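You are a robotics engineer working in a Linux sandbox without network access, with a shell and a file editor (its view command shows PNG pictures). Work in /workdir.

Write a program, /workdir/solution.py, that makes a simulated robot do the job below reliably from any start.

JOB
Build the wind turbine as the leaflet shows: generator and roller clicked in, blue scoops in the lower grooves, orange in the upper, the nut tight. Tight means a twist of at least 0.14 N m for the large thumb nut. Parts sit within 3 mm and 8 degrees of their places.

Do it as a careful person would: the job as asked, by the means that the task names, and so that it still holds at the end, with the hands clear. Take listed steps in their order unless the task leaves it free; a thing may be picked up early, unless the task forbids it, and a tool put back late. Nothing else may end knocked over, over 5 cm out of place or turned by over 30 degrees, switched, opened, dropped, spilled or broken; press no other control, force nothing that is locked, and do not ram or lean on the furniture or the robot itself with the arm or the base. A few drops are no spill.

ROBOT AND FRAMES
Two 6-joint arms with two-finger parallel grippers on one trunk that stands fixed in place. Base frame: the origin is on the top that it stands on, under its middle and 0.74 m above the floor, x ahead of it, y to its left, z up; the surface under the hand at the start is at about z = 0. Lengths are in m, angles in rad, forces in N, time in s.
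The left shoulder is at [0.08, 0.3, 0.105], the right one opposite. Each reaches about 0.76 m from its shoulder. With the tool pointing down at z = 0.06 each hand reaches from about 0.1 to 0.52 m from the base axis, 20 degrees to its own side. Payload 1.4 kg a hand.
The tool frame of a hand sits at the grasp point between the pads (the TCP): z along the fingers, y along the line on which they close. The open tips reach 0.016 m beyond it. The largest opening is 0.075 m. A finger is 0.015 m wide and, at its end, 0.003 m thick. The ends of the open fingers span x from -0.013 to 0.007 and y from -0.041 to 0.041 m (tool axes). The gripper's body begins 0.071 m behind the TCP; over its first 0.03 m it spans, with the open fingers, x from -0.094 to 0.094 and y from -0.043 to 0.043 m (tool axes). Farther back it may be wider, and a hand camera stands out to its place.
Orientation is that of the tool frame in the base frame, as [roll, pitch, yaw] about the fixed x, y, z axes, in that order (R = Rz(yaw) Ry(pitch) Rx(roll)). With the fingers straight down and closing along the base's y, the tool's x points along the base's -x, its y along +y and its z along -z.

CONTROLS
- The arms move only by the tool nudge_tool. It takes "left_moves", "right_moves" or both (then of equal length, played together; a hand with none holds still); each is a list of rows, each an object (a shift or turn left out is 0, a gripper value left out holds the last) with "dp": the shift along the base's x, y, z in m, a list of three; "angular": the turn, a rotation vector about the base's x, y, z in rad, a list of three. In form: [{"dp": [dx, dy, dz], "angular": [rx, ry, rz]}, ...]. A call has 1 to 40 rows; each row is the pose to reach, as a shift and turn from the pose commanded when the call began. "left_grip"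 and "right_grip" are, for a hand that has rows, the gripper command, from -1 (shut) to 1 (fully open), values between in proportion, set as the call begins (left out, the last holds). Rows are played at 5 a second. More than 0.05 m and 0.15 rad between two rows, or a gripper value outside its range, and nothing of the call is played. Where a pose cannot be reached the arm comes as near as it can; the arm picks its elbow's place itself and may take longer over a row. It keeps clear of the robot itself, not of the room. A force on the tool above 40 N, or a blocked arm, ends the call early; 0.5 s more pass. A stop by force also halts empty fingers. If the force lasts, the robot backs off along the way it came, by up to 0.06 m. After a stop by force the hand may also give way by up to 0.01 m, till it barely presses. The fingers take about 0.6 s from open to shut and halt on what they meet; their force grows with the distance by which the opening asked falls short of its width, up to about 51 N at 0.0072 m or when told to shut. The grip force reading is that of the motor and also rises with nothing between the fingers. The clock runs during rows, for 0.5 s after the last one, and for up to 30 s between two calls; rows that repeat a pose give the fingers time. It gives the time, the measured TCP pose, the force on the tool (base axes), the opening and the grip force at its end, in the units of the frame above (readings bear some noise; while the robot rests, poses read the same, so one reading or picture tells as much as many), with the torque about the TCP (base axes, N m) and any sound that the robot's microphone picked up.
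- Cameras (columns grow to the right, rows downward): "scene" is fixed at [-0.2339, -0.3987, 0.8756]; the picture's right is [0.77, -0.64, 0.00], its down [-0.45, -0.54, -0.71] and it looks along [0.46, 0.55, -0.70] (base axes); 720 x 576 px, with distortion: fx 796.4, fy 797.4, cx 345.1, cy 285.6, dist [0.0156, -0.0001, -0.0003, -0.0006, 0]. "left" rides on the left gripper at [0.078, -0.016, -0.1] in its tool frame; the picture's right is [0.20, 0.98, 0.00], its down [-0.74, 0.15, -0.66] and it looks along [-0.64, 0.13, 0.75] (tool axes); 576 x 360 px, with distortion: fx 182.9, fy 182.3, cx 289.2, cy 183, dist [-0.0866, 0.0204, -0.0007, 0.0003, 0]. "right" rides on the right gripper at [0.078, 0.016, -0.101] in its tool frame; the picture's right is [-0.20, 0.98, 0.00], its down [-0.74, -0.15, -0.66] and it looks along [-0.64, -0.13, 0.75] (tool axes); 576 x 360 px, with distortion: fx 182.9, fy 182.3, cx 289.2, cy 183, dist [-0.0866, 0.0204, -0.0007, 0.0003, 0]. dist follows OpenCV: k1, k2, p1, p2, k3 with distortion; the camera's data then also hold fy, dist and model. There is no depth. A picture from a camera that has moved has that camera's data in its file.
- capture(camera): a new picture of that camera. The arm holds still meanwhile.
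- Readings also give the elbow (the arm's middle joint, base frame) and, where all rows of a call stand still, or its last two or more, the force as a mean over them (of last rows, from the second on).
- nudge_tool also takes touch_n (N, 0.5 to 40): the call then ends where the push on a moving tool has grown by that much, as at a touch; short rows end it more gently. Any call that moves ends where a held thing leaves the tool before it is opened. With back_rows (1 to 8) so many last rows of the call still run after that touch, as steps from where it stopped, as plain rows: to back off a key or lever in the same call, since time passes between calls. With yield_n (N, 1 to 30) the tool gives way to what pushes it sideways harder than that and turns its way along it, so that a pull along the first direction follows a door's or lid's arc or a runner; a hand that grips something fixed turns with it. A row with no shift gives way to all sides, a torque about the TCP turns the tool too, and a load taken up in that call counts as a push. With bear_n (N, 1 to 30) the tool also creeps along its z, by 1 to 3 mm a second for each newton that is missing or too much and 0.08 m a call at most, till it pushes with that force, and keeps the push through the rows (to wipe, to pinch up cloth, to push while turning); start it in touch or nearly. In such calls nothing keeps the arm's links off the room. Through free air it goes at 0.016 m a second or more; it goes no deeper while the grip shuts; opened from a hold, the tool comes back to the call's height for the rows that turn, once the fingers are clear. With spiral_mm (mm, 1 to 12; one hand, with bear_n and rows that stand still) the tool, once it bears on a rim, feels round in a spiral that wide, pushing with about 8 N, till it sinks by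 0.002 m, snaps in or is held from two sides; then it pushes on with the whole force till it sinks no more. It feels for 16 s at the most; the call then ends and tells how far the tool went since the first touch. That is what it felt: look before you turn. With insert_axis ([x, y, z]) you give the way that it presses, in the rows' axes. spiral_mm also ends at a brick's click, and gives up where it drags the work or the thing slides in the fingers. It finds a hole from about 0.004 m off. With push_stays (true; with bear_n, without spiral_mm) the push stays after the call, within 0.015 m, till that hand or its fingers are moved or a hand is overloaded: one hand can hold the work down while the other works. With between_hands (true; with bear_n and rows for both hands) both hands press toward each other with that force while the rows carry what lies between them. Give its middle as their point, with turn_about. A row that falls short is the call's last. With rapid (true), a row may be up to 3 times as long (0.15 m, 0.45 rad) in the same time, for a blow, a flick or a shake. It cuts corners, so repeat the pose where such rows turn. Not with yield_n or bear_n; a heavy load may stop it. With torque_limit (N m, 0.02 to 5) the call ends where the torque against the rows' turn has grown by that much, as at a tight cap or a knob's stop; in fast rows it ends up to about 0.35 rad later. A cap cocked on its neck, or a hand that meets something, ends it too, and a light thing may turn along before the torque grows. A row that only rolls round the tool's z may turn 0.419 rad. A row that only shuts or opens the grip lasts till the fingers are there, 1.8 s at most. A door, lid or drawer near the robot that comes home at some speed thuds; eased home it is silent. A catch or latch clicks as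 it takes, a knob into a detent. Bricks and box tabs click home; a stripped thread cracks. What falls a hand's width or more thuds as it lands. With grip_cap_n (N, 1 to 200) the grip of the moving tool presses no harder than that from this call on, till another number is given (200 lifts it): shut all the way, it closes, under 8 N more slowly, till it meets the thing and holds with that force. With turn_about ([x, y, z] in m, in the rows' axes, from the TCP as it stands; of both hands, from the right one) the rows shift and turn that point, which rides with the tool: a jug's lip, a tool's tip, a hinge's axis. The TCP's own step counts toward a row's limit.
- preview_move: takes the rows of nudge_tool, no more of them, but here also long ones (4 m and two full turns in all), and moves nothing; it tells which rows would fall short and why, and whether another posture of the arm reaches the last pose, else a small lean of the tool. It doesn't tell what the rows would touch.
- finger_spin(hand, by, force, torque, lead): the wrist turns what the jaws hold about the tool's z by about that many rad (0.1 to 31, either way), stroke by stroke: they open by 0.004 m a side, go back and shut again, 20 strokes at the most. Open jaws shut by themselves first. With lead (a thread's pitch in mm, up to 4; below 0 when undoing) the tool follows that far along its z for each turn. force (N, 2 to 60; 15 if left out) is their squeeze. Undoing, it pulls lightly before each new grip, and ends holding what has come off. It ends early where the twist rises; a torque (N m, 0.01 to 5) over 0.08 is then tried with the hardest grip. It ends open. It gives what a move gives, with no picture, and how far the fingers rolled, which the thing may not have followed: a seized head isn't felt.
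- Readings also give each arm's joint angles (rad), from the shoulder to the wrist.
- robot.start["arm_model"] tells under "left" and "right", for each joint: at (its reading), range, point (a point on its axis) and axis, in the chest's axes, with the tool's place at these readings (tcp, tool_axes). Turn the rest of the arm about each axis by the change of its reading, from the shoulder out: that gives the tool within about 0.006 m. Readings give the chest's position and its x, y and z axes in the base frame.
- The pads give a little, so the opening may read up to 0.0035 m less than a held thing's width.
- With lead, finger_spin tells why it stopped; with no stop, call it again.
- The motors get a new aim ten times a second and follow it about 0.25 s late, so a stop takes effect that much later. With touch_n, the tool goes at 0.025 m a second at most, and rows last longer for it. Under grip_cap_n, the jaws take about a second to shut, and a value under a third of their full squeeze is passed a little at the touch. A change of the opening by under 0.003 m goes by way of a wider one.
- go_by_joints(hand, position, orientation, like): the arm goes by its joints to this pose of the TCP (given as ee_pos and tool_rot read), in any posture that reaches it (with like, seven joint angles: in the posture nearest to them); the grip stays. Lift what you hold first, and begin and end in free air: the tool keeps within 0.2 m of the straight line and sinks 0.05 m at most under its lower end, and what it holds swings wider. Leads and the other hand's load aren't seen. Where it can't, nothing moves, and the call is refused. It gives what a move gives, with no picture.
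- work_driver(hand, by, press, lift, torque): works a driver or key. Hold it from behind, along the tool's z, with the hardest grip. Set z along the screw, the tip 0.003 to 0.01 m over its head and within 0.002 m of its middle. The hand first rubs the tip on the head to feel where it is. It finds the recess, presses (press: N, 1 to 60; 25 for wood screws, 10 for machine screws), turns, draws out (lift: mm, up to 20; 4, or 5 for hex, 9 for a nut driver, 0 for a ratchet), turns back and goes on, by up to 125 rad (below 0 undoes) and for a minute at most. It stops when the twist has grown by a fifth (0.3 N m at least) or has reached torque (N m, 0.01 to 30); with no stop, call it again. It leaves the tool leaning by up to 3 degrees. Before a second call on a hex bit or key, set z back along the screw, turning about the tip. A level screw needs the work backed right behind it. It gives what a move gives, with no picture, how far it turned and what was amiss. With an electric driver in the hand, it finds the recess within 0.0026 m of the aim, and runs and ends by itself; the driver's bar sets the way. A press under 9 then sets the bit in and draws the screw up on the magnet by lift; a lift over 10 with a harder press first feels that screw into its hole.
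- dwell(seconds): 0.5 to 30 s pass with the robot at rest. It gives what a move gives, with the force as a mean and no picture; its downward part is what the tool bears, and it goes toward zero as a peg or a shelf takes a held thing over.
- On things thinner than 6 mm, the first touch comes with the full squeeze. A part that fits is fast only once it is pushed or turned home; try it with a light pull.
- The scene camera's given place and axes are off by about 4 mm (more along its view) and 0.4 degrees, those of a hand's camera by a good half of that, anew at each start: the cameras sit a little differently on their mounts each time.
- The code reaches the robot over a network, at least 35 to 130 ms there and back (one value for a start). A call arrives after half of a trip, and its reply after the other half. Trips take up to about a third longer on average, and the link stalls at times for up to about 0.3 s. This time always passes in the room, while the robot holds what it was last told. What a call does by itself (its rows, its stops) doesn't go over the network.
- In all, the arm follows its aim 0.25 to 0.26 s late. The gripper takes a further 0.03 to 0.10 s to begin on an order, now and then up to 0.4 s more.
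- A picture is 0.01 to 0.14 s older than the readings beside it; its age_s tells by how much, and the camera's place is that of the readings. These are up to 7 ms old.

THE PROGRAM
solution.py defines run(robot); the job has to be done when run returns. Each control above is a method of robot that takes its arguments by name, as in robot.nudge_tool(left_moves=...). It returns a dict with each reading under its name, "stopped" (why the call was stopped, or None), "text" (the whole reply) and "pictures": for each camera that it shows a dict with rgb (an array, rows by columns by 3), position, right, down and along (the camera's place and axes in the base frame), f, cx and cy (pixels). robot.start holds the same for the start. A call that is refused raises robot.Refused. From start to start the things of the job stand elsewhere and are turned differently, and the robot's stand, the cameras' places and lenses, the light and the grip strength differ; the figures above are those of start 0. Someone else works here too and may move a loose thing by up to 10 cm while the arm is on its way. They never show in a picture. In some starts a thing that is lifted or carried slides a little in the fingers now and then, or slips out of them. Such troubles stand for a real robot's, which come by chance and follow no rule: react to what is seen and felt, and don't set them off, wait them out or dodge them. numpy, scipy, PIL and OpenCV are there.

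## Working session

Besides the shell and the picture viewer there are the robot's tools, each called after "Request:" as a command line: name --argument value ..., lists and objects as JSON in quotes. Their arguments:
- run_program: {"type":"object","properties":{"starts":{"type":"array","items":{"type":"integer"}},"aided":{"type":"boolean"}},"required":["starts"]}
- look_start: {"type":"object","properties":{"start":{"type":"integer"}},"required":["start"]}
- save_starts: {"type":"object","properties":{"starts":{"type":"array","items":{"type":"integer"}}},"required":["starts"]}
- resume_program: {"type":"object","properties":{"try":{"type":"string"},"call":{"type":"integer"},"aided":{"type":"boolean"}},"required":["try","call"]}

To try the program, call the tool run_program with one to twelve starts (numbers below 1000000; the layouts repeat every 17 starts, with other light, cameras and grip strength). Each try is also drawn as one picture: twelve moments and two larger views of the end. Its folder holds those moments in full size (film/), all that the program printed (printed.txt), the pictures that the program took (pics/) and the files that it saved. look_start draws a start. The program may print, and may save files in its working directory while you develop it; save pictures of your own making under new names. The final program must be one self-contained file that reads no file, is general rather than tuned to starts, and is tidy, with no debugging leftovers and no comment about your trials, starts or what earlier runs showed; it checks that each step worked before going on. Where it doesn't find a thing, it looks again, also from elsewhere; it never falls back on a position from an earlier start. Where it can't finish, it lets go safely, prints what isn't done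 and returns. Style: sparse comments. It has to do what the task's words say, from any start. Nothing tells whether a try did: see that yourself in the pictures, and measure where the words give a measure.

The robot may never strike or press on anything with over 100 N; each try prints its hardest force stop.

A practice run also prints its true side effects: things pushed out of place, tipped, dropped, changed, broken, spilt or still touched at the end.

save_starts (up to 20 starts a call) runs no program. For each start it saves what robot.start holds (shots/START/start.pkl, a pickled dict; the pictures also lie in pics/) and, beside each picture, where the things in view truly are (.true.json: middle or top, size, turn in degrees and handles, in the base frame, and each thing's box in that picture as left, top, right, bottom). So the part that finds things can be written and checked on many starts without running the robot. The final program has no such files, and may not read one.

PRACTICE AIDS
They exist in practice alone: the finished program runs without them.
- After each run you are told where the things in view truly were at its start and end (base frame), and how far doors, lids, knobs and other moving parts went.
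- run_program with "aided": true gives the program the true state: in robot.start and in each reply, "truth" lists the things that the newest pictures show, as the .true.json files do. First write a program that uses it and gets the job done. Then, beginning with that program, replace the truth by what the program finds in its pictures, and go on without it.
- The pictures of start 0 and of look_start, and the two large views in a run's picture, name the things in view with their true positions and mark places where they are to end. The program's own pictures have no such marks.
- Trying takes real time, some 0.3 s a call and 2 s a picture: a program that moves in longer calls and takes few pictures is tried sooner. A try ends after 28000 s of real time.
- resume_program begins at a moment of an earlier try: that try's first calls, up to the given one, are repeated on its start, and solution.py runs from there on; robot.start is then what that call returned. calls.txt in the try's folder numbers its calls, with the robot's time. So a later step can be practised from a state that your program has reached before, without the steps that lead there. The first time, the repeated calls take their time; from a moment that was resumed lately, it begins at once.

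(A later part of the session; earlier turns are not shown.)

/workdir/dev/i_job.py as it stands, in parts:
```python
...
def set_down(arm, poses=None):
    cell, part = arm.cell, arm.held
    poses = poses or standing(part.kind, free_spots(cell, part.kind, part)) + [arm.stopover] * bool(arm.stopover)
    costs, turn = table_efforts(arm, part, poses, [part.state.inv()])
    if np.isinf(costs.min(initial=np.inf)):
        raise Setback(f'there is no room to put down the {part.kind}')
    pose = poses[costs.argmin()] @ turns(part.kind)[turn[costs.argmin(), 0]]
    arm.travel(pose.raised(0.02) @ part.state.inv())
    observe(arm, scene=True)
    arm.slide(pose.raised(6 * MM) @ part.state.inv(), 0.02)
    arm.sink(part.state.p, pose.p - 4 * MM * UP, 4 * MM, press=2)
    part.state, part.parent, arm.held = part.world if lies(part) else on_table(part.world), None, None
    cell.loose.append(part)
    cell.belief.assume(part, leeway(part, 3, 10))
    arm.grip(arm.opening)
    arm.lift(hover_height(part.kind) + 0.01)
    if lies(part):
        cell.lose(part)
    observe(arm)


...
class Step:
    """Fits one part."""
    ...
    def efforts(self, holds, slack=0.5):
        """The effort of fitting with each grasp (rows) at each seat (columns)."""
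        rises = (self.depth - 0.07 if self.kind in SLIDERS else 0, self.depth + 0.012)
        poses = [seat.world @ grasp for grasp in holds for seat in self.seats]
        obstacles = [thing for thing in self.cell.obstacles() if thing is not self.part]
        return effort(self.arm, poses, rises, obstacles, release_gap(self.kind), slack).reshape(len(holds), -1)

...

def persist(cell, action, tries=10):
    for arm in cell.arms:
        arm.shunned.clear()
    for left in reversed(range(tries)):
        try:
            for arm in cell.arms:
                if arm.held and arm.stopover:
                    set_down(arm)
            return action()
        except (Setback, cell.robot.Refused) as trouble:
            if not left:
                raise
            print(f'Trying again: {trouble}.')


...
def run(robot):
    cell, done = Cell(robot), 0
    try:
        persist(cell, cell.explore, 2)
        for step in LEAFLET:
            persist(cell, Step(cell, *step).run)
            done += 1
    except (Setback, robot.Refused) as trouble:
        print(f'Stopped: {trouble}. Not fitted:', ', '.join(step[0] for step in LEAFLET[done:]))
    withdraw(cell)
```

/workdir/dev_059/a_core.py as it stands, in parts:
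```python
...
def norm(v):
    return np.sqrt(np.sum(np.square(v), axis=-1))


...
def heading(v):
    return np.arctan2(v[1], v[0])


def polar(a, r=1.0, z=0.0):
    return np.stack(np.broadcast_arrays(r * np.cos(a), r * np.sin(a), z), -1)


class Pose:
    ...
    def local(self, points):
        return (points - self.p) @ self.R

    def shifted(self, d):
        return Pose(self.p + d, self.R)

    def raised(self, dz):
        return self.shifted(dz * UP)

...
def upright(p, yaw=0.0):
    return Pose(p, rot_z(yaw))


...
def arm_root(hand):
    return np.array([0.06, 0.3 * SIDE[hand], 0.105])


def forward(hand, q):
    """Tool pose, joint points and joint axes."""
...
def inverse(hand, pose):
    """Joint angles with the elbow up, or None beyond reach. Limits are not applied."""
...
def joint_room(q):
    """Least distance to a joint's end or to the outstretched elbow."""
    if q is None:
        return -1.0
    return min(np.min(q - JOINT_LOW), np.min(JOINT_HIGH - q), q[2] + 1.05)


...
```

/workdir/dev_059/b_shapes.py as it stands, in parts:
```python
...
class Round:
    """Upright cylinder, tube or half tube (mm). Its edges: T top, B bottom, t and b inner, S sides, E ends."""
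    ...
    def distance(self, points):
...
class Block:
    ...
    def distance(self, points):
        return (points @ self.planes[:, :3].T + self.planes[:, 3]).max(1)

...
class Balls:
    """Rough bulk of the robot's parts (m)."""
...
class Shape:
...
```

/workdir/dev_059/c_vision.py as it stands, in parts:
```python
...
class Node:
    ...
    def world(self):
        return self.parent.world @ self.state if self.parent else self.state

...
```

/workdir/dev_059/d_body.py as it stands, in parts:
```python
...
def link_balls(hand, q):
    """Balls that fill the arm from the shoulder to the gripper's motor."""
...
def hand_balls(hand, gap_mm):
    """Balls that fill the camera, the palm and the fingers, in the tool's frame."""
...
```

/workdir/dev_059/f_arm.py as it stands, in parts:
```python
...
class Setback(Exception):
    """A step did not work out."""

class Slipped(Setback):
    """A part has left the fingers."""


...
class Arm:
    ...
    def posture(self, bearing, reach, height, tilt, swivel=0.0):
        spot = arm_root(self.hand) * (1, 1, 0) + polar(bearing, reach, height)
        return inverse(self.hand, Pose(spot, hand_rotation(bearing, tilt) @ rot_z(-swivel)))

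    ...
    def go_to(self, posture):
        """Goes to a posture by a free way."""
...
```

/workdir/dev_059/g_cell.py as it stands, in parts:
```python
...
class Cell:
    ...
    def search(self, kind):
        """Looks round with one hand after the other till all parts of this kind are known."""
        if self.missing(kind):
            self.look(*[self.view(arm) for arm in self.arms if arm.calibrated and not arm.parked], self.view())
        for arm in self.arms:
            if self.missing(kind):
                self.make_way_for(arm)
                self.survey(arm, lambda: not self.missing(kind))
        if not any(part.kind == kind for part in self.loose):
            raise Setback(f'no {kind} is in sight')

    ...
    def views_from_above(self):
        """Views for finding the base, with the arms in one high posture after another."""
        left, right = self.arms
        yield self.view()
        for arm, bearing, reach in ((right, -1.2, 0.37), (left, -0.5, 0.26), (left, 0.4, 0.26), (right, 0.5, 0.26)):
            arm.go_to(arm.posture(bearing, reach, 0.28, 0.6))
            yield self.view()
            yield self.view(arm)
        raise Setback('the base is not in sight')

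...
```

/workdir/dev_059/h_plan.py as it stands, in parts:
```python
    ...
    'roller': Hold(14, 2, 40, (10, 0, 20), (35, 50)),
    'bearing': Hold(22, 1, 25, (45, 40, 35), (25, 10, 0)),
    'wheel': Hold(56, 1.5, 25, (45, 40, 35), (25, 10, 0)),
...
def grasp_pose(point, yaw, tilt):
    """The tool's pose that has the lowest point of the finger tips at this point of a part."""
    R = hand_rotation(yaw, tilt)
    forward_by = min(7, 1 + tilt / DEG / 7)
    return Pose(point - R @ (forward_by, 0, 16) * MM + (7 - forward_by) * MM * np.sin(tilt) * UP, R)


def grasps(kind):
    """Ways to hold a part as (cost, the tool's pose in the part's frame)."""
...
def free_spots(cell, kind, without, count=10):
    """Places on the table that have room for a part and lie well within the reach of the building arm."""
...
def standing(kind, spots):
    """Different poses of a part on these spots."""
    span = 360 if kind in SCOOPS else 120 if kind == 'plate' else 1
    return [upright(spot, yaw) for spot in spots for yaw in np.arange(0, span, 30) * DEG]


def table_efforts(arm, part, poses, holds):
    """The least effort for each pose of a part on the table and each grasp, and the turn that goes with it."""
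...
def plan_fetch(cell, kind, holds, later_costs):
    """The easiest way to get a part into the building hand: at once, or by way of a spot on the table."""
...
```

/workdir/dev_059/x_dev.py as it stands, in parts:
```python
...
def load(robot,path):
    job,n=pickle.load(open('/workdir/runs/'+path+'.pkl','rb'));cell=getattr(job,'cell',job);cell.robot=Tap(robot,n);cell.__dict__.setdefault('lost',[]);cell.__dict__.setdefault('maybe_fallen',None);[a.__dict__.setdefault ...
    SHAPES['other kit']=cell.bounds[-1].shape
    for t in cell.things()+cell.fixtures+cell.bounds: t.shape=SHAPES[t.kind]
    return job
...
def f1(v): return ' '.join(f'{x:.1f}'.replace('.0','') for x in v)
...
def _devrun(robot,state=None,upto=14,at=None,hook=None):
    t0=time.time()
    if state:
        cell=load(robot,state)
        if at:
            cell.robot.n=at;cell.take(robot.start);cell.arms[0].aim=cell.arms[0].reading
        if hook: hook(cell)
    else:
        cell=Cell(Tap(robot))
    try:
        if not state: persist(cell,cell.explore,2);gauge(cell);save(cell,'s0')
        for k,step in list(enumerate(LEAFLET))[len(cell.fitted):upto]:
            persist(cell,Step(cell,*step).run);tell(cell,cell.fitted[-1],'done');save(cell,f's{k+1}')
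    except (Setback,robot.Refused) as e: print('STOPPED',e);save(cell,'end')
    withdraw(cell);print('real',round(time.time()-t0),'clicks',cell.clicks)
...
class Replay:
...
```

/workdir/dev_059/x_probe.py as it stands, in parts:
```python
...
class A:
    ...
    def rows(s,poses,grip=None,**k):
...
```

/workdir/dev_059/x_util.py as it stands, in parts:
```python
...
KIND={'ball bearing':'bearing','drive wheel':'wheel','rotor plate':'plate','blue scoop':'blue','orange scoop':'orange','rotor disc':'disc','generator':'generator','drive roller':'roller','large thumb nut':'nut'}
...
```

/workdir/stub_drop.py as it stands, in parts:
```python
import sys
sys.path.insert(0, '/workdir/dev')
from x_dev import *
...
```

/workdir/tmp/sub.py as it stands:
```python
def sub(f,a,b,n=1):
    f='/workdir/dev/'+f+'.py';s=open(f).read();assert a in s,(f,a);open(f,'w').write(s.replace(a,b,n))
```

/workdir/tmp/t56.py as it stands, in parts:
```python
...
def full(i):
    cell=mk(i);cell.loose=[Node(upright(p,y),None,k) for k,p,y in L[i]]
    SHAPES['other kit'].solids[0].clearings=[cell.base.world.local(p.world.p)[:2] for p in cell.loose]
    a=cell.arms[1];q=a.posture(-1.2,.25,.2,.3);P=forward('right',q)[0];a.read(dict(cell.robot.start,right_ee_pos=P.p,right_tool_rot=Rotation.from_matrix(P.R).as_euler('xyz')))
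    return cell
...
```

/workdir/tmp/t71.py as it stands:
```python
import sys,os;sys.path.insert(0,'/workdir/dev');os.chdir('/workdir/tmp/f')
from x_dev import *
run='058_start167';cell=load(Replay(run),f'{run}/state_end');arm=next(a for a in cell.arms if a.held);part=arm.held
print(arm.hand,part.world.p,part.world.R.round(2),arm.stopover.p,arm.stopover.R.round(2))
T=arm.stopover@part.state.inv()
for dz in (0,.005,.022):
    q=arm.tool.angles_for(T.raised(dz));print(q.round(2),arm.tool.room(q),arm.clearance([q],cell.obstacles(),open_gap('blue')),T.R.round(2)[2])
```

```bash
cd /workdir && python3 - <<'E'
import sys,os;sys.path.insert(0,'/workdir/dev');os.chdir('/workdir/tmp/f')
from x_dev import *
import re
for tilt,yaw,aim,txt in pickle.load(open('/workdir/runs/061_start180/probe.pkl','rb')): print(tilt,yaw,inverse('left',aim).round(1),re.sub(r'left hand would fall short: |the arm would meet | posture.*','',txt.replace('\n','|'))[:130])
E
```

```text
45 -180 [-1.2  0.1  0.7 -0.5 -0.7 -2. ] row 1, 2 (row 1: joint 6 at its end (1 is at the shoulder); short by 0.009 m and 0.157 rad; another
45 -160 [-1.2 -0.1  0.9 -0.8 -0.8 -1.5] every row is in reach
45 -140 [-1.2 -0.4  1.1 -1.1 -0.7 -1. ] every row is in reach
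45 -120 [-1.4 -0.6  1.2 -1.3 -0.5 -0.5] row 2 (row 2: the robot's body; short by 0.025 m and 0.0 rad; no clear
45 -100 [-1.6 -0.8  1.3 -1.3 -0.1 -0. ] row 1, 2 (row 1: the robot's body; short by 0.025 m and 0.14 rad; no clear
45 -80 [-1.8 -0.7  1.3 -1.3  0.3  0.4] row 1, 2 (row 1: the robot's body; short by 0.026 m and 0.105 rad; another
45 -60 [-2.  -0.5  1.2 -1.2  0.6  0.8] row 1 (row 1: the robot's body; short by 0.022 m and 0.087 rad; another
45 -40 [-2.1 -0.3  1.  -0.9  0.8  1.4] every row is in reach
45 -20 [-2.1 -0.1  0.8 -0.6  0.8  1.8] row 2 (row 2: the robot's body; short by 0.044 m and 0.0 rad; another
35 -180 [-1.4 -0.   0.7 -0.6 -0.6 -1.8] every row is in reach
35 -160 [-1.4 -0.2  0.9 -0.8 -0.6 -1.3] every row is in reach
35 -140 [-1.4 -0.4  1.  -1.  -0.5 -0.9] every row is in reach
35 -120 [-1.5 -0.5  1.1 -1.2 -0.3 -0.4] row 2 (row 2: the robot's body; short by 0.028 m and 0.0 rad; no clear
35 -100 [-1.6 -0.6  1.2 -1.2 -0.1 -0. ] row 1, 2 (row 1: the robot's body; short by 0.007 m and 0.035 rad; no clear
35 -80 [-1.7 -0.5  1.1 -1.2  0.2  0.4] row 1, 2 (row 1: the robot's body; short by 0.012 m and 0.035 rad; another
35 -60 [-1.8 -0.5  1.1 -1.1  0.4  0.8] every row is in reach
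35 -40 [-1.9 -0.3  1.  -0.9  0.6  1.2] every row is in reach
35 -20 [-1.9 -0.1  0.8 -0.7  0.6  1.7] row 2 (row 2: the robot's body; short by 0.041 m and 0.0 rad; no clear
25 -200 [-1.5 -0.   0.7 -0.5 -0.4 -2. ] row 1, 2 (row 1: joint 6 at its end (1 is at the shoulder); short by 0.01 m and 0.192 rad; another
25 -180 [-1.5 -0.1  0.8 -0.6 -0.4 -1.6] every row is in reach
25 -160 [-1.5 -0.2  0.8 -0.8 -0.4 -1.2] every row is in reach
25 -140 [-1.5 -0.3  0.9 -0.9 -0.3 -0.8] every row is in reach
25 -120 [-1.6 -0.3  1.  -1.  -0.2 -0.4] every row is in reach
25 -100 [-1.6 -0.4  1.  -1.1 -0.1 -0. ] every row is in reach
25 -80 [-1.7 -0.4  1.  -1.1  0.1  0.3] every row is in reach
25 -60 [-1.7 -0.3  1.  -1.   0.3  0.7] every row is in reach
25 -40 [-1.8 -0.3  0.9 -0.9  0.4  1.1] every row is in reach
25 -20 [-1.8 -0.2  0.8 -0.7  0.4  1.5] row 2 (row 2: the robot's body; short by 0.014 m and 0.0 rad; no clear
25 0 [-1.8 -0.1  0.7 -0.6  0.4  1.9] row 2 (row 2: the robot's body; short by 0.019 m and 0.0 rad; no clear
10 -200 [-1.7 -0.1  0.8 -0.6 -0.2 -1.7] every row is in reach
10 -180 [-1.7 -0.1  0.8 -0.7 -0.2 -1.4] every row is in reach
10 -160 [-1.7 -0.1  0.8 -0.7 -0.2 -1. ] row 2 (row 2: the robot's body; short by 0.048 m and 0.0 rad; no clear
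10 -140 [-1.7 -0.1  0.8 -0.8 -0.1 -0.7] row 2 (row 2: the robot's body; short by 0.038 m and 0.0 rad; no clear
10 -120 [-1.7 -0.1  0.8 -0.8 -0.1 -0.3] row 2 (row 2: the robot's body; short by 0.051 m and 0.0 rad; no clear
10 -100 [-1.6 -0.1  0.8 -0.8 -0.  -0. ] row 2 (row 2: the robot's body; short by 0.035 m and 0.0 rad; no clear
10 -80 [-1.6 -0.1  0.8 -0.8  0.   0.3] row 2 (row 2: the robot's body; short by 0.012 m and 0.0 rad; no clear
10 -60 [-1.6 -0.1  0.8 -0.8  0.1  0.6] every row is in reach
10 -40 [-1.6 -0.1  0.8 -0.8  0.1  1. ] every row is in reach
10 -20 [-1.6 -0.1  0.8 -0.7  0.2  1.3] every row is in reach
10 0 [-1.6 -0.1  0.8 -0.7  0.2  1.6] every row is in reach
10 20 [-1.6 -0.1  0.8 -0.6  0.2  2. ] row 2 (row 2: the robot's body; short by 0.07 m and 0.017 rad; another
0 -200 [-1.8 -0.1  0.8 -0.7  0.  -1.6] row 2 (row 2: the robot's body; short by 0.027 m and 0.0 rad; no clear
0 -180 [-1.8 -0.1  0.8 -0.7  0.  -1.2] row 2 (row 2: the robot's body; short by 0.032 m and 0.0 rad; no clear
0 -160 [-1.8 -0.   0.7 -0.7  0.  -0.9] row 2 (row 2: the robot's body; short by 0.061 m and 0.0 rad; no clear
0 -140 [-1.8  0.   0.7 -0.7  0.  -0.6] row 2 (row 2: the robot's body; short by 0.06 m and 0.0 rad; no clear
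0 -120 [-1.7  0.   0.6 -0.7  0.  -0.3] row 2 (row 2: the robot's body; short by 0.064 m and 0.0 rad; no clear
0 -100 [-1.7  0.1  0.6 -0.7  0.  -0. ] row 2 (row 2: the robot's body; short by 0.044 m and 0.0 rad; no clear
0 -80 [-1.6  0.1  0.6 -0.7  0.   0.3] row 2 (row 2: the robot's body; short by 0.019 m and 0.0 rad; no clear
0 -60 [-1.5  0.   0.6 -0.7  0.   0.6] row 2 (row 2: the robot's body; short by 0.004 m and 0.0 rad; no clear
0 -40 [-1.5  0.   0.7 -0.7  0.   0.9] every row is in reach
0 -20 [-1.5 -0.   0.7 -0.7  0.   1.2] every row is in reach
0 0 [-1.4 -0.1  0.8 -0.7  0.   1.5] every row is in reach
0 20 [-1.4 -0.2  0.8 -0.7  0.   1.9] row 2 (row 2: the robot's body; short by 0.036 m and 0.0 rad; no clear
```

```bash
cd /workdir && cat > solution.py <<'E'
import sys
sys.path.insert(0, '/workdir/dev')
from x_dev import *
import re
def run(robot):
    cell=load(robot,'059_start180/state_s2');cell.robot=robot
    arm=cell.arms[0];rng=np.random.default_rng(0);out=[]
    for name,home in (('own',arm.posture(-.5,.25,.16,.3)),('trunk',arm.posture(-1.1,.22,.14,.3))):
        arm.go_to(home);n=0
        while n<350:
            if name=='own':
                b=rng.uniform(-1,.3);p=arm_root('left')*(1,1,0)+polar(b,rng.uniform(.08,.22),rng.choice([0,0,.04,.04,.1,.16,.2]));way=polar(b,1)
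                yaw=b+rng.normal(0,.9)
            else:
                a=rng.uniform(-.9,2.0);p=polar(a,rng.uniform(.05,.07),rng.choice([0,0,.02,.04,.04,.08]));way=polar(a,1)
                yaw=heading(p-arm_root('left'))+rng.uniform(-2,2)
            T=grasp_pose(p,yaw,rng.uniform(0,60)*DEG)
            Ts=[T.shifted(way*d) for d in np.arange(.156,-.001,-.004)]
            ok=[joint_room(inverse('left',t))>.03 for t in Ts]
            if sum(ok)<8: continue
            i=ok.index(True);Ts=list(itertools.takewhile(lambda t:joint_room(inverse('left',t))>.03,Ts[i:]))
            try: txt=robot.preview_move(**arm.rows(Ts))['text']
            except robot.Refused as e: txt='refused '+str(e)
            out.append((name,Ts,txt));n+=1
    pickle.dump(out,open('probe.pkl','wb'));print(arm.gap)
E
```

```text
(no output)
```

Request:
resume_program --try "059_start180" --call 184

```text
start 180: the program ran to its end; ended at 268 s after 702 calls; force stops 0; side effects: none; picture: runs/062_start180/film.png
truly, at the start (base frame, m): ball bearing middle [0.043, 0.074, 0.004], turned 162.0 degrees; drive wheel middle [0.216, 0.35, 0.007], turned -20.0 degrees; rotor plate middle [0.359, 0.274, 0.028], turned -18.0 degrees; blue scoop middle [0.419, -0.044, 0.026], turned 16.0 degrees; blue scoop middle [0.264, -0.007, 0.026], turned 111.0 degrees; blue scoop middle [0.305, -0.087, 0.026], turned -70.0 degrees; rotor plate middle [0.154, 0.062, 0.028], turned 143.0 degrees; orange scoop middle [0.391, -0.167, 0.026], turned 158.0 degrees; orange scoop middle [0.203, 0.191, 0.026], turned -178.0 degrees; orange scoop middle [0.276, -0.168, 0.026], turned -106.0 degrees; rotor disc middle [0.337, 0.47, 0.007], turned 152.0 degrees; generator middle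 [0.254, -0.097, 0.018], turned -101.0 degrees; drive roller middle [0.453, -0.089, 0.006], turned -58.0 degrees; large thumb nut middle [0.398, 0.117, 0.008], turned 33.0 degrees; solar battery middle [0.421, -0.268, 0.011], turned 90.0 degrees; axle keeper middle [0.345, -0.31, 0.005], turned -90.0 degrees
truly, at the end (base frame, m): ball bearing middle [0.043, 0.074, 0.004], turned 162.0 degrees; drive wheel middle [0.216, 0.35, 0.007], turned -20.0 degrees; rotor plate middle [0.359, 0.274, 0.028], turned -18.0 degrees; blue scoop middle [0.419, -0.044, 0.026], turned 16.0 degrees; blue scoop middle [0.264, -0.007, 0.026], turned 111.0 degrees; blue scoop middle [0.305, -0.087, 0.026], turned -70.0 degrees; rotor plate middle [0.154, 0.062, 0.028], turned 143.0 degrees; orange scoop middle [0.391, -0.167, 0.026], turned 158.0 degrees; orange scoop middle [0.203, 0.191, 0.026], turned -178.0 degrees; orange scoop middle [0.276, -0.168, 0.026], turned -106.0 degrees; rotor disc middle [0.337, 0.47, 0.007], turned 152.0 degrees; generator middle [0.295, 0.09, 0.034], turned 106.0 degrees; drive roller middle [0.295, 0.09, 0.048], turned -59.0 degrees; large thumb nut middle [0.398, 0.117, 0.008], turned 33.0 degrees; buggy chassis middle [0.405, -0.56, 0.028], turned -90.0 degrees; roof panel middle [0.435, -0.738, 0.014], turned -90.0 degrees
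0.0218
```

```bash
cd /workdir && cat > tmp/t72.py <<'E'
import sys,os;sys.path.insert(0,'/workdir/dev');os.chdir('/workdir/tmp/f')
from x_dev import *
import re
D=pickle.load(open('/workdir/runs/062_start180/probe.pkl','rb'));B={'own':[],'trunk':[]};OK={'own':[],'trunk':[]};C=collections.Counter()
for name,Ts,txt in D:
    m=re.search(r'\(row (\d+): ([^;]*);',txt)
    C[name,(m[2][:40],m[1]=='1') if m else txt[:30]]+=1
    if m and 'body' in m[2] and int(m[1])>1: B[name].append(Ts[int(m[1])-1]);OK[name]+=Ts[:int(m[1])-1]
    elif not m and 'every' in txt: OK[name]+=Ts
if __name__=='__main__':
    for k,v in C.items(): print(k,v)
    for T in sorted(B['own'],key=lambda T:abs(inverse('left',T)[4]))[::6]:
        q=inverse('left',T);links,r=link_balls('left',q);h,hr=hand_balls('left',22);balls=np.vstack([T(h),links[-4:]]);hr=np.r_[hr,r[-4:]]
        d=cdist(balls,links[:7])-r[:7]-hr[:,None];i,j=np.unravel_index(d.argmin(),d.shape)
        pts=forward('left',q)[1]
        print(q.round(2),f'{d.min()*1e3:.0f}',i-len(balls),j,'wrist r,z',f1(np.r_[norm((pts[4]-pts[0])[:2]),pts[4][2]]*1e3))
E
python3 tmp/t72.py
```

```text
('own', ("the arm would meet the robot's body", False)) 117
('own', 'every row is in reach') 233
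('trunk', ("the arm would meet the robot's body", False)) 215
('trunk', 'every row is in reach') 52
('trunk', ("the arm would meet the robot's body", True)) 83
[-0.36 -0.17  0.86 -0.69 -0.   -0.24] -16 -104 0 wrist r,z 203 182.3
[ 0.06 -0.57  0.97 -0.92 -0.01 -0.02] -15 -104 0 wrist r,z 163.4 223.6
[-0.72 -0.38  0.83 -0.49 -0.02 -0.44] 0 -104 1 wrist r,z 171.8 224.5
[-0.25 -0.58  1.14 -1.08 -0.03 -0.05] -15 -104 0 wrist r,z 151.4 183.2
[-0.05 -0.4   1.   -0.66 -0.05 -0.59] -12 -104 0 wrist r,z 157.6 185.9
[ 0.08 -0.57  0.92 -0.69  0.06  0.18] -17 -104 0 wrist r,z 152.7 228.8
[-0.58 -1.04  1.09 -1.02  0.08  0.06] -15 -104 0 wrist r,z 101.4 245
[-0.29 -0.38  0.98 -0.83 -0.12 -0.49] -13 -104 0 wrist r,z 174.3 189.3
[-0.27 -1.02  1.24 -1.07  0.14  0.13] -9 -104 0 wrist r,z 103.1 198.5
[-0.83 -0.55  0.92 -0.73 -0.19 -0.47] -18 -104 0 wrist r,z 157.3 227.6
[-0.26 -0.84  1.28 -1.11  0.2   0.25] 7 -104 0 wrist r,z 116.7 172.7
[-0.81 -0.54  1.08 -0.9  -0.23 -0.54] -14 -104 0 wrist r,z 151.5 187.3
[-0.93 -0.76  0.98 -0.36  0.29  1.12] -9 -79 0 wrist r,z 101.3 229
[-0.32 -0.78  1.13 -1.03 -0.35 -0.4 ] -14 -104 0 wrist r,z 131.8 208.1
[-0.33 -0.97  1.35 -1.1   0.4   0.42] 5 -4 0 wrist r,z 100.8 163.5
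[ 0.12 -0.75  1.15 -0.53 -0.48 -1.31] -17 -81 0 wrist r,z 98.9 184.5
[ 0.88 -0.63  0.98 -0.19 -0.61 -1.86] -14 -81 0 wrist r,z 103.4 217
[-1.55 -0.47  1.09 -0.56  0.69  1.66] 13 -79 0 wrist r,z 130.1 172.7
[-0.24 -0.96  1.07 -0.92 -0.75 -0.59] -11 -104 0 wrist r,z 107.6 236.7
[ 0.81 -0.54  1.03 -0.31 -0.86 -1.8 ] -1 -81 0 wrist r,z 114.8 195.8
```

```bash
cd /workdir && cat > tmp/t73.py <<'E'
from t72 import *
names=['foot','pole','neck','head','mR','mL','plR','plL','own']
def dists(T):
    q=inverse('left',T);links,r=link_balls('left',q);h,hr=hand_balls('left',22);balls=np.vstack([T(h),links[-4:]]);hr=np.r_[hr,r[-4:]]
    d=[s.distance(balls)-hr for s in SHAPES['trunk'].solids]+[Balls(links[:7],r[:7]-.01).distance(balls)-hr]
    return np.array(d)*1e3,np.vstack([h,T.local(links[-4:])])*1e3
if __name__=='__main__':
  for name in B:
    rows=[]
    for T in B[name]:
        d,h=dists(T);k,i=np.unravel_index(d.argmin(),d.shape);rows.append((names[k],round(d.min()),tuple(h[i].round().astype(int).tolist()),d.min(1).round()))
    for k in names:
        v=sorted(r[1] for r in rows if r[0]==k)
        if v: print(name,k,len(v),np.percentile(v,(0,10,25,50,75,90,100)),collections.Counter(r[2] for r in rows if r[0]==k).most_common(4))
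    print(*[f'{r[:3]} {r[3][[0,1,2,5,7,8]]}' for r in sorted(rows,key=lambda r:-r[1])[:12]],sep='\n')
  for tilt,yaw,aim,txt in pickle.load(open('/workdir/runs/061_start180/probe.pkl','rb')):
    if tilt>=25 and -150<yaw<-50: print(tilt,yaw,'2 (' in txt,dists(aim)[0].min(1).round()[[0,1,2,5,7,8]])
E
cd tmp && python3 t73.py
```

```text
own mL 8 [-16.   -15.3  -13.5   -9.5   -7.25  -3.5    0.  ] [((87, -18, -111), 8)]
own plL 17 [-25.  -22.  -10.    1.    5.   10.4  17. ] [((87, -18, -111), 16), ((1, 17, -25), 1)]
own own 92 [-10.   -8.   -6.   -4.    0.    4.9  33. ] [((87, -18, -111), 69), ((-9, -28, -84), 9), ((-9, 28, -84), 9), ((-44, 0, -166), 2)]
('own', 33, (87, -18, -111)) [139. 144. 156.  44.  34.  33.]
('own', 22, (87, -18, -111)) [171. 174. 184.  30.  22.  22.]
('plL', 17, (87, -18, -111)) [182. 191. 204.  28.  17.  24.]
('plL', 11, (1, 17, -25)) [76. 85. 74. 41. 11. 23.]
('plL', 10, (87, -18, -111)) [113. 122. 103.  58.  10.  34.]
('plL', 10, (87, -18, -111)) [174. 184. 197.  35.  10.  24.]
('own', 10, (87, -18, -111)) [188. 185. 188.  66.  53.  10.]
('own', 9, (-9, -28, -84)) [293. 298. 305.  39.  19.   9.]
('own', 8, (87, -18, -111)) [281. 277. 274.  81. 107.   8.]
('own', 8, (87, -18, -111)) [296. 297. 304.  63.  85.   8.]
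('own', 7, (-9, 28, -84)) [179. 188. 202.  31.  13.   7.]
('own', 6, (87, -18, -111)) [164. 158. 160.  56.  36.   6.]
trunk foot 31 [-15.  -6.  -2.   0.   2.   4.   5.] [((-7, -12, 14), 7), ((-18, -14, -5), 5), ((3, 15, -14), 3), ((5, -13, 8), 3)]
trunk pole 45 [-13.    0.4   2.    5.    6.    7.    9. ] [((-5, -23, -50), 15), ((-7, -12, 14), 8), ((-14, -14, 2), 3), ((87, -18, -111), 3)]
trunk neck 134 [-23.  -17.7 -12.   -7.   -2.    2.    5. ] [((-84, -23, -63), 29), ((87, -18, -111), 25), ((-9, -28, -84), 16), ((-80, -28, -84), 11)]
trunk plL 2 [-6.  -4.4 -2.   2.   6.   8.4 10. ] [((87, -18, -111), 2)]
trunk own 3 [-2.  -1.8 -1.5 -1.   6.5 11.  14. ] [((87, -18, -111), 3)]
('own', 14, (87, -18, -111)) [132. 140. 145.  20.  20.  14.]
('plL', 10, (87, -18, -111)) [36. 45. 39. 44. 10. 40.]
('pole', 9, (-10, -13, 8)) [ 14.   9.  11. 110.  60.  90.]
('pole', 8, (-10, -13, 8)) [ 12.   8.  16. 245. 167. 199.]
('pole', 8, (-14, -14, 2)) [ 12.   8.   9. 242. 158. 203.]
('pole', 8, (-7, 12, 14)) [ 14.   8.  19. 102.  50.  84.]
('pole', 7, (-14, -14, 2)) [ 11.   7.   8. 127. 105.  96.]
('pole', 7, (-3, -14, -5)) [ 11.   7.  10. 112.  81.  86.]
('pole', 7, (-7, -12, 14)) [ 12.   7.  11. 103.  69.  90.]
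('pole', 7, (-3, -14, -5)) [11.  7. 14. 94. 36. 83.]
('pole', 6, (4, -14, -5)) [ 11.   6.   9. 177. 122. 130.]
('pole', 6, (-7, -12, 14)) [ 11.   6.  22. 171.  88. 158.]
45 -140 False [24. 37. 42. 68. 17. 69.]
45 -120 True [26. 40. 45. 25. -6. 35.]
45 -100 True [21. 34. 39. 14. -6. 28.]
45 -80 True [17. 30. 35. 46. 10. 44.]
45 -60 False [16. 27. 34. 95. 42. 62.]
35 -140 False [23. 32. 23. 69. 19. 59.]
35 -120 True [25. 36. 25. 30. 19. 23.]
35 -100 True [20. 30. 20. 21. 19. 15.]
35 -80 True [16. 25. 20. 50. 19. 43.]
35 -60 False [15. 22. 24. 96. 49. 85.]
25 -140 False [19. 23.  4. 71. 42. 55.]
25 -120 False [22. 28.  7. 37. 42. 21.]
25 -100 False [17. 21.  1. 31. 42. 14.]
25 -80 False [14. 16.  9. 58. 42. 42.]
25 -60 False [14. 16. 13. 99. 44. 84.]
```

```bash
cd /workdir && cat > tmp/t74.py <<'E'
from t73 import *
def balls(T):
    q=inverse('left',T);links,r=link_balls('left',q);h,hr=hand_balls('left',22);return np.vstack([T(h),links[-4:]]),np.r_[hr,r[-4:]]
P=pickle.load(open('/workdir/runs/061_start180/probe.pkl','rb'))
bad=[T for T in B['own']+B['trunk']]+[aim.shifted((float(re.search(r'short by ([\d.]+)',t)[1]),0,0)) for _,_,aim,t in P if "(row 2: the arm would meet" in t]
bad=[(T,dists(T)[0]) for T in bad];bad=[(balls(T),d.min()) for T,d in bad if d.min()>2 and d[:3].min()>12]
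ok=[balls(T) for T in (OK['own']+OK['trunk'])[::5] if dists(T)[0].min()>2]
print(len(bad),len(ok))
res=[]
for L in (60,70,80,90,103):
  for z in (0,11,20):
    for R in (40,45,50,55,60,65):
        s=Balls(np.linspace((.06,.3-L*MM,z*MM),(.06,.3+L*MM,z*MM),7),np.full(7,R*MM))
        b=np.array([min((s.distance(c)-r).min()*1e3,d) for (c,r),d in bad]);o=np.array([(s.distance(c)-r).min()*1e3 for c,r in ok])
        res.append(((b>2).sum(),(o<2).sum(),L,z,R,np.sort(b)[-6:].round()))
for k in sorted(set(r[0] for r in res)): print(min((r for r in res if r[0]==k),key=lambda r:r[1]))
E
cd tmp && python3 t74.py
```

```text
27 3796
(np.int64(9), np.int64(34), 70, 20, 55, array([ 5.,  5.,  6.,  8.,  8., 10.]))
(np.int64(10), np.int64(24), 60, 20, 55, array([ 5.,  6.,  6.,  8.,  8., 10.]))
(np.int64(11), np.int64(20), 80, 20, 50, array([ 5.,  5.,  6.,  8.,  8., 10.]))
(np.int64(12), np.int64(11), 70, 20, 50, array([ 5.,  6.,  6.,  8.,  8., 10.]))
(np.int64(13), np.int64(28), 60, 0, 65, array([ 5.,  6.,  8.,  8.,  8., 10.]))
(np.int64(15), np.int64(11), 60, 11, 55, array([ 6.,  6.,  8.,  8., 10., 11.]))
(np.int64(16), np.int64(7), 60, 20, 50, array([ 6.,  6.,  8.,  8., 10., 11.]))
(np.int64(17), np.int64(10), 80, 11, 50, array([ 6.,  6.,  7.,  8.,  8., 10.]))
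(np.int64(18), np.int64(2), 70, 20, 45, array([ 6.,  8.,  8.,  8., 10., 11.]))
(np.int64(19), np.int64(7), 70, 11, 50, array([ 6.,  8.,  8.,  8., 10., 11.]))
(np.int64(20), np.int64(11), 90, 11, 45, array([ 9.,  9.,  9., 10., 10., 10.]))
(np.int64(22), np.int64(2), 80, 20, 40, array([ 8.,  8., 10., 10., 11., 11.]))
(np.int64(23), np.int64(1), 70, 20, 40, array([ 8.,  8., 10., 10., 11., 13.]))
(np.int64(24), np.int64(1), 80, 11, 40, array([11., 11., 12., 14., 14., 16.]))
(np.int64(25), np.int64(0), 60, 20, 45, array([ 8.,  9., 10., 10., 11., 11.]))
(np.int64(26), np.int64(0), 60, 11, 40, array([11., 14., 14., 16., 19., 21.]))
(np.int64(27), np.int64(0), 60, 0, 40, array([11., 14., 17., 19., 22., 30.]))
```

```bash
cd /workdir && cat > tmp/e4.py <<'E'
from sub import sub
sub('b_shapes','''    'trunk margin': Shape(Round('unknown', 65, 0, 42)),
''','''    'trunk margin': Shape(Round('unknown', 61, 0, 42),
                          *(Balls(np.linspace((0.06, y - 0.075, 0.02), (0.06, y + 0.075, 0.02), 7), np.full(7, 0.055))
                            for y in (-0.3, 0.3))),
''')
sub('f_arm','link_radii[:7] - 0.01)','link_radii[:7] - 5 * MM)')
E
PYTHONPATH=tmp python3 tmp/e4.py; cat > tmp/t75.py <<'E'
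import sys,os;sys.path.insert(0,'/workdir/dev');os.chdir('/workdir/tmp/f')
from x_dev import *
run='059_start180';cell=load(Replay(run),f'{run}/state_s2');part=next(p for p in cell.loose if p.kind=='bearing');st=Step(cell,'bearing',37)
costs, holds = zip(*grasps('bearing'));fitting = st.efforts(holds, 1.5).min(1)
for p in ((40,72),(37,75),(43,74),(35,68),(40,64),(33,63),(70,0),(50,-55),(20,75),(60,150),(120,230)):
    part.state=upright((p[0]*MM,p[1]*MM,0));pl=plan_fetch(cell,'bearing',holds,costs+fitting)
    T=pl.grasp and part.world@pl.grasp
    print(p,round(pl.cost,1),*((pl.arm.hand,'tilt',round(np.arccos(-T.R[2,2])/DEG),'yaw',round(heading(-T.R[:,0])/DEG),pl.spot and pl.spot.p) if np.isfinite(pl.cost) else ()))
E
python3 tmp/t75.py
```

```text
(40, 72) 2.9 left tilt 45 yaw -144 None
(37, 75) 2.8 left tilt 45 yaw -144 None
(43, 74) 2.3 left tilt 45 yaw -144 None
(35, 68) inf
(40, 64) 3.7 left tilt 45 yaw -132 None
(33, 63) inf
(70, 0) inf
(50, -55) 10.5 right tilt 35 yaw 132 [ 0.2  -0.08  0.  ]
(20, 75) inf
(60, 150) 7.7 left tilt 0 yaw -60 [ 0.2  -0.08  0.  ]
(120, 230) inf
```

```bash
cd /workdir && sed -i "s/(45, 40, 35), (25, 10, 0))/(45, 40, 35), (30, 25, 10, 0))/" dev/h_plan.py && python3 tmp/t75.py; cat > tmp/t76.py <<'E'
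"""where on the table could each kind not be fetched, other parts left aside"""
import sys,os;sys.path.insert(0,'/workdir/dev');os.chdir('/workdir/tmp/f')
from x_dev import *
import glob,json
run='059_start180';cell=load(Replay(run),f'{run}/state_s0')
P=np.array([t['centre'][:2] for n in range(17) for t in json.load(open(glob.glob(f'/workdir/shots/{n}/pics/*scene*.true.json')[0]))['things'] if t['name'] in KIND]) if 0 else None
parts={p.kind:p for p in cell.loose}
for kind in ('generator','roller','bearing','wheel','nut','blue'):
    part=parts[kind];cell.loose=[part];costs,holds=zip(*grasps(kind));print(kind)
    for r in (76,82,90,100,115):
        line=''
        for a in range(-75,76,10):
            part.state=upright(polar(a*DEG,r*MM),1.);f=[np.isfinite(table_efforts(arm,part,[part.world],holds)[0]).any() for arm in cell.arms]
            line+='.LRB'[f[0]+2*f[1]]
        print(' ',r,line)
E
python3 tmp/t76.py; python3 - <<'E'
import pickle,numpy as np
R=[]
for n in range(17):
    s=pickle.load(open(f'/workdir/shots/{n}/start.pkl','rb'))
    import glob,json
    for f in glob.glob(f'/workdir/shots/{n}/pics/*scene*.true.json'):
        T=json.load(open(f));T=T if isinstance(T,list) else T['things']
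        R+=[(round(np.hypot(*t['centre'][:2])*1e3),round(np.degrees(np.arctan2(*t['centre'][1::-1]))),t['name'],n) for t in T]
print(sorted(R)[:12])
E
```

```text
(40, 72) 2.9 left tilt 45 yaw -144 None
(37, 75) 2.8 left tilt 45 yaw -144 None
(43, 74) 2.3 left tilt 45 yaw -144 None
(35, 68) inf
(40, 64) 3.7 left tilt 45 yaw -132 None
(33, 63) inf
(70, 0) inf
(50, -55) 10.5 right tilt 35 yaw 132 [ 0.2  -0.08  0.  ]
(20, 75) inf
(60, 150) 7.7 left tilt 0 yaw -60 [ 0.2  -0.08  0.  ]
(120, 230) inf
generator
  76 ..RRRRBBBLLLLL..
  82 BRRBBBBBBBBBBBLL
  90 BBBBBBBBBBBBBBBB
  100 BBBBBBBBBBBBBBBB
  115 BBBBBBBBBBBBBBBB
roller
  76 ..RRRRBBBLLLLL..
  82 RBBBBBBBBBBBBBBB
  90 BBBBBBBBBBBBBBBB
  100 BBBBBBBBBBBBBBBB
  115 BBBBBBBBBBBBBBBB
bearing
  76 ..RRRRBBBLLLLL..
  82 RRRBBBBBBBBBBBLL
  90 BBBBBBBBBBBBBBBB
  100 BBBBBBBBBBBBBBBB
  115 BBBBBBBBBBBBBBBB
wheel
  76 ..RRRRBBBBBLLL..
  82 RRRBRBBBBBBLLLL.
  90 BBBBBBBBBBBBBBBB
  100 BBBBBBBBBBBBBBBB
  115 BBBBBBBBBBBBBBBB
nut
  76 ..RRRRBBBBLLLL..
  82 RRRBBBBBBBBLLBL.
  90 BBBBBBBBBBBBBBBB
  100 BBBBBBBBBBBBBBBB
  115 BBBBBBBBBBBBBBBB
blue
  76 RBBBBBBBBBBBBBBB
  82 RBBBBBBBBBBBBBBB
  90 BBBBBBBBBBBBBBBB
  100 BBBBBBBBBBBBBBBB
  115 BBBBBBBBBBBBBBBB
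[(81, -52, 'drive roller', 4), (82, -22, 'blue scoop', 14), (86, 60, 'ball bearing', 10), (87, 23, 'drive roller', 12), (99, -19, 'orange scoop', 3), (104, 48, 'generator', 14), (131, 0, 'blue scoop', 14), (151, -73, 'ball bearing', 9), (152, -38, 'blue scoop', 13), (158, 57, 'blue scoop', 3), (160, -3, 'drive roller', 0), (160, 10, 'drive wheel', 1)]
```

```bash
cd /workdir && for r in 176 181; do echo == $r; grep -v sink runs/059_start$r/v.txt | cut -c1-160 | tac | sed '/SAVED s/q' | tac | awk '!seen[$0]++' | head -22; done; sed -i "s/run='058_start167'/run=sys.argv[1]/" tmp/t71.py; python3 tmp/t71.py 059_start176
```

```text
== 176
SAVED s5 at call 331 t450.1
plan blue 2.7 left [272. 333.] tilt 40 arc 24 spot None
  [336 t457.0] every row is in reach
closed [ 0.27  0.59 -0.25] gap 4.0
The test drop 352 blue from -31 72 97 to -84 131 9 tilt 90
Trying again: the blue slipped out of the fingers.
  [355] found blue [265. 332.  20.] (0.8 0.3 2 -92 tilt 90/89.8)
plan blue 8.4 right [265. 332.] tilt 42 arc -3 spot [215.  32.  -1.]
  [361 t499.5] every row is in reach
closed [ 2.42  0.25 -1.21] gap 35.3
Trying again: there is no room to put down the blue.
STOPPED there is no room to put down the blue
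SAVED end at call 372 t513.0
  [373 t515.0] stopped in row 3 (right hand): the force on the tool changed by as much as was asked; the commanded pose now lies on the row's line, as far along
real 603 clicks 2
== 181
SAVED s5 at call 363 t463.4
plan blue 1.9 left [204.  65.] tilt 40 arc 9 spot None
  [368 t470.2] every row is in reach
closed [ 1.34  0.61 -1.48] gap 4.0
The test drop 384 blue from -36 12 104
  [390 t494.8] look (1068, 1194) 5.9s ODD blueNone
let go blue True [0. 0. 0. 0. 0. 0.]
  [393 t499.7] look (1089, 1217) 3.8s ODD blueNone
CHECK FAILED
  [395 t499.7] look (1094, 1217) 2.2s ODD blueNone
Trying again: the blue is not in its seat.
  [397] found blue [298. 204.  13.] None
plan nut 9.5 right [210. 239.] tilt 40 arc 168 spot [203.  95.   0.]
  [402 t527.5] look (1075, 1230) 4.9s ODD generatorNone
  [403 t527.5] every row is in reach
closed [ 2.09  0.13 -0.13] gap 28.1
  [415 t542.5] look (953, 1057) 3.3s ODD wheelNone
  [427 t555.4] look (441, 500) 3.1s ODD wheelNone
Trying again: there is no way to grasp the blue.
  [429 t555.4] look (964, 1064) 2.7s ODD rollerNone wheelNone
  [432] found blue [298. 204.  13.] None
  [435] found blue [268. 164.  11.] None
right [0.26 0.33 0.04] [[ 0.26  0.96 -0.06]
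 [ 0.   -0.06 -1.  ]
 [-0.96  0.26 -0.02]] [ 0.22  0.03 -0.  ] [[-0.91 -0.4  -0.  ]
 [ 0.4  -0.91 -0.  ]
 [-0.   -0.    1.  ]]
[ 0.75  0.67  0.14 -0.51  0.71 -1.17] 0.47651112890084135 [-0.] [ 0.68 -0.01 -0.73]
[ 0.75  0.66  0.13 -0.5   0.71 -1.17] 0.460496201283064 [0.] [ 0.68 -0.01 -0.73]
[ 0.75  0.63  0.11 -0.44  0.71 -1.17] 0.40512098314988754 [0.02] [ 0.68 -0.01 -0.73]
```

```bash
cd /workdir && cat > tmp/e4.py <<'E'
from sub import sub
sub('i_job','''    poses = poses or standing(part.kind, free_spots(cell, part.kind, part)) + [arm.stopover] * bool(arm.stopover)
''','''    if not poses:
        poses = standing(part.kind, free_spots(cell, part.kind, part))
        poses += [arm.stopover.raised(4 * MM)] if arm.stopover else []
''')
sub('f_arm','''class Slipped(Setback):''','''class Unseen(Setback):
    """A thing has been looked for from everywhere."""


class Slipped(Setback):''')
sub('g_cell',"raise Setback(f'no {kind} is in sight')","raise Unseen(f'no {kind} is in sight')")
sub('g_cell',"raise Setback('the base is not in sight')","raise Unseen('the base is not in sight')")
sub('i_job','''def persist(cell, action, tries=10):
    for arm in cell.arms:
        arm.shunned.clear()
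    for left in reversed(range(tries)):
''','''def persist(cell, action, patience=12):
    for arm in cell.arms:
        arm.shunned.clear()
    while True:
''')
sub('i_job','''            if not left:
                raise
''','''            patience -= 4 if isinstance(trouble, Unseen) else 1
            if patience <= 0:
                raise
''')
sub('i_job','persist(cell, cell.explore, 2)','persist(cell, cell.explore)')
sub('x_dev','persist(cell,cell.explore,2)','persist(cell,cell.explore)')
E
PYTHONPATH=tmp python3 tmp/e4.py; cp stub.py solution.py; cat solution.py; rm -rf dev_059; cp -r dev dev_063; rm -f runs/059_start17[0-8]/v*.jpg
```

```text
import sys
sys.path.insert(0, '/workdir/dev')
from x_dev import devrun
def run(robot):
    devrun(robot)
```

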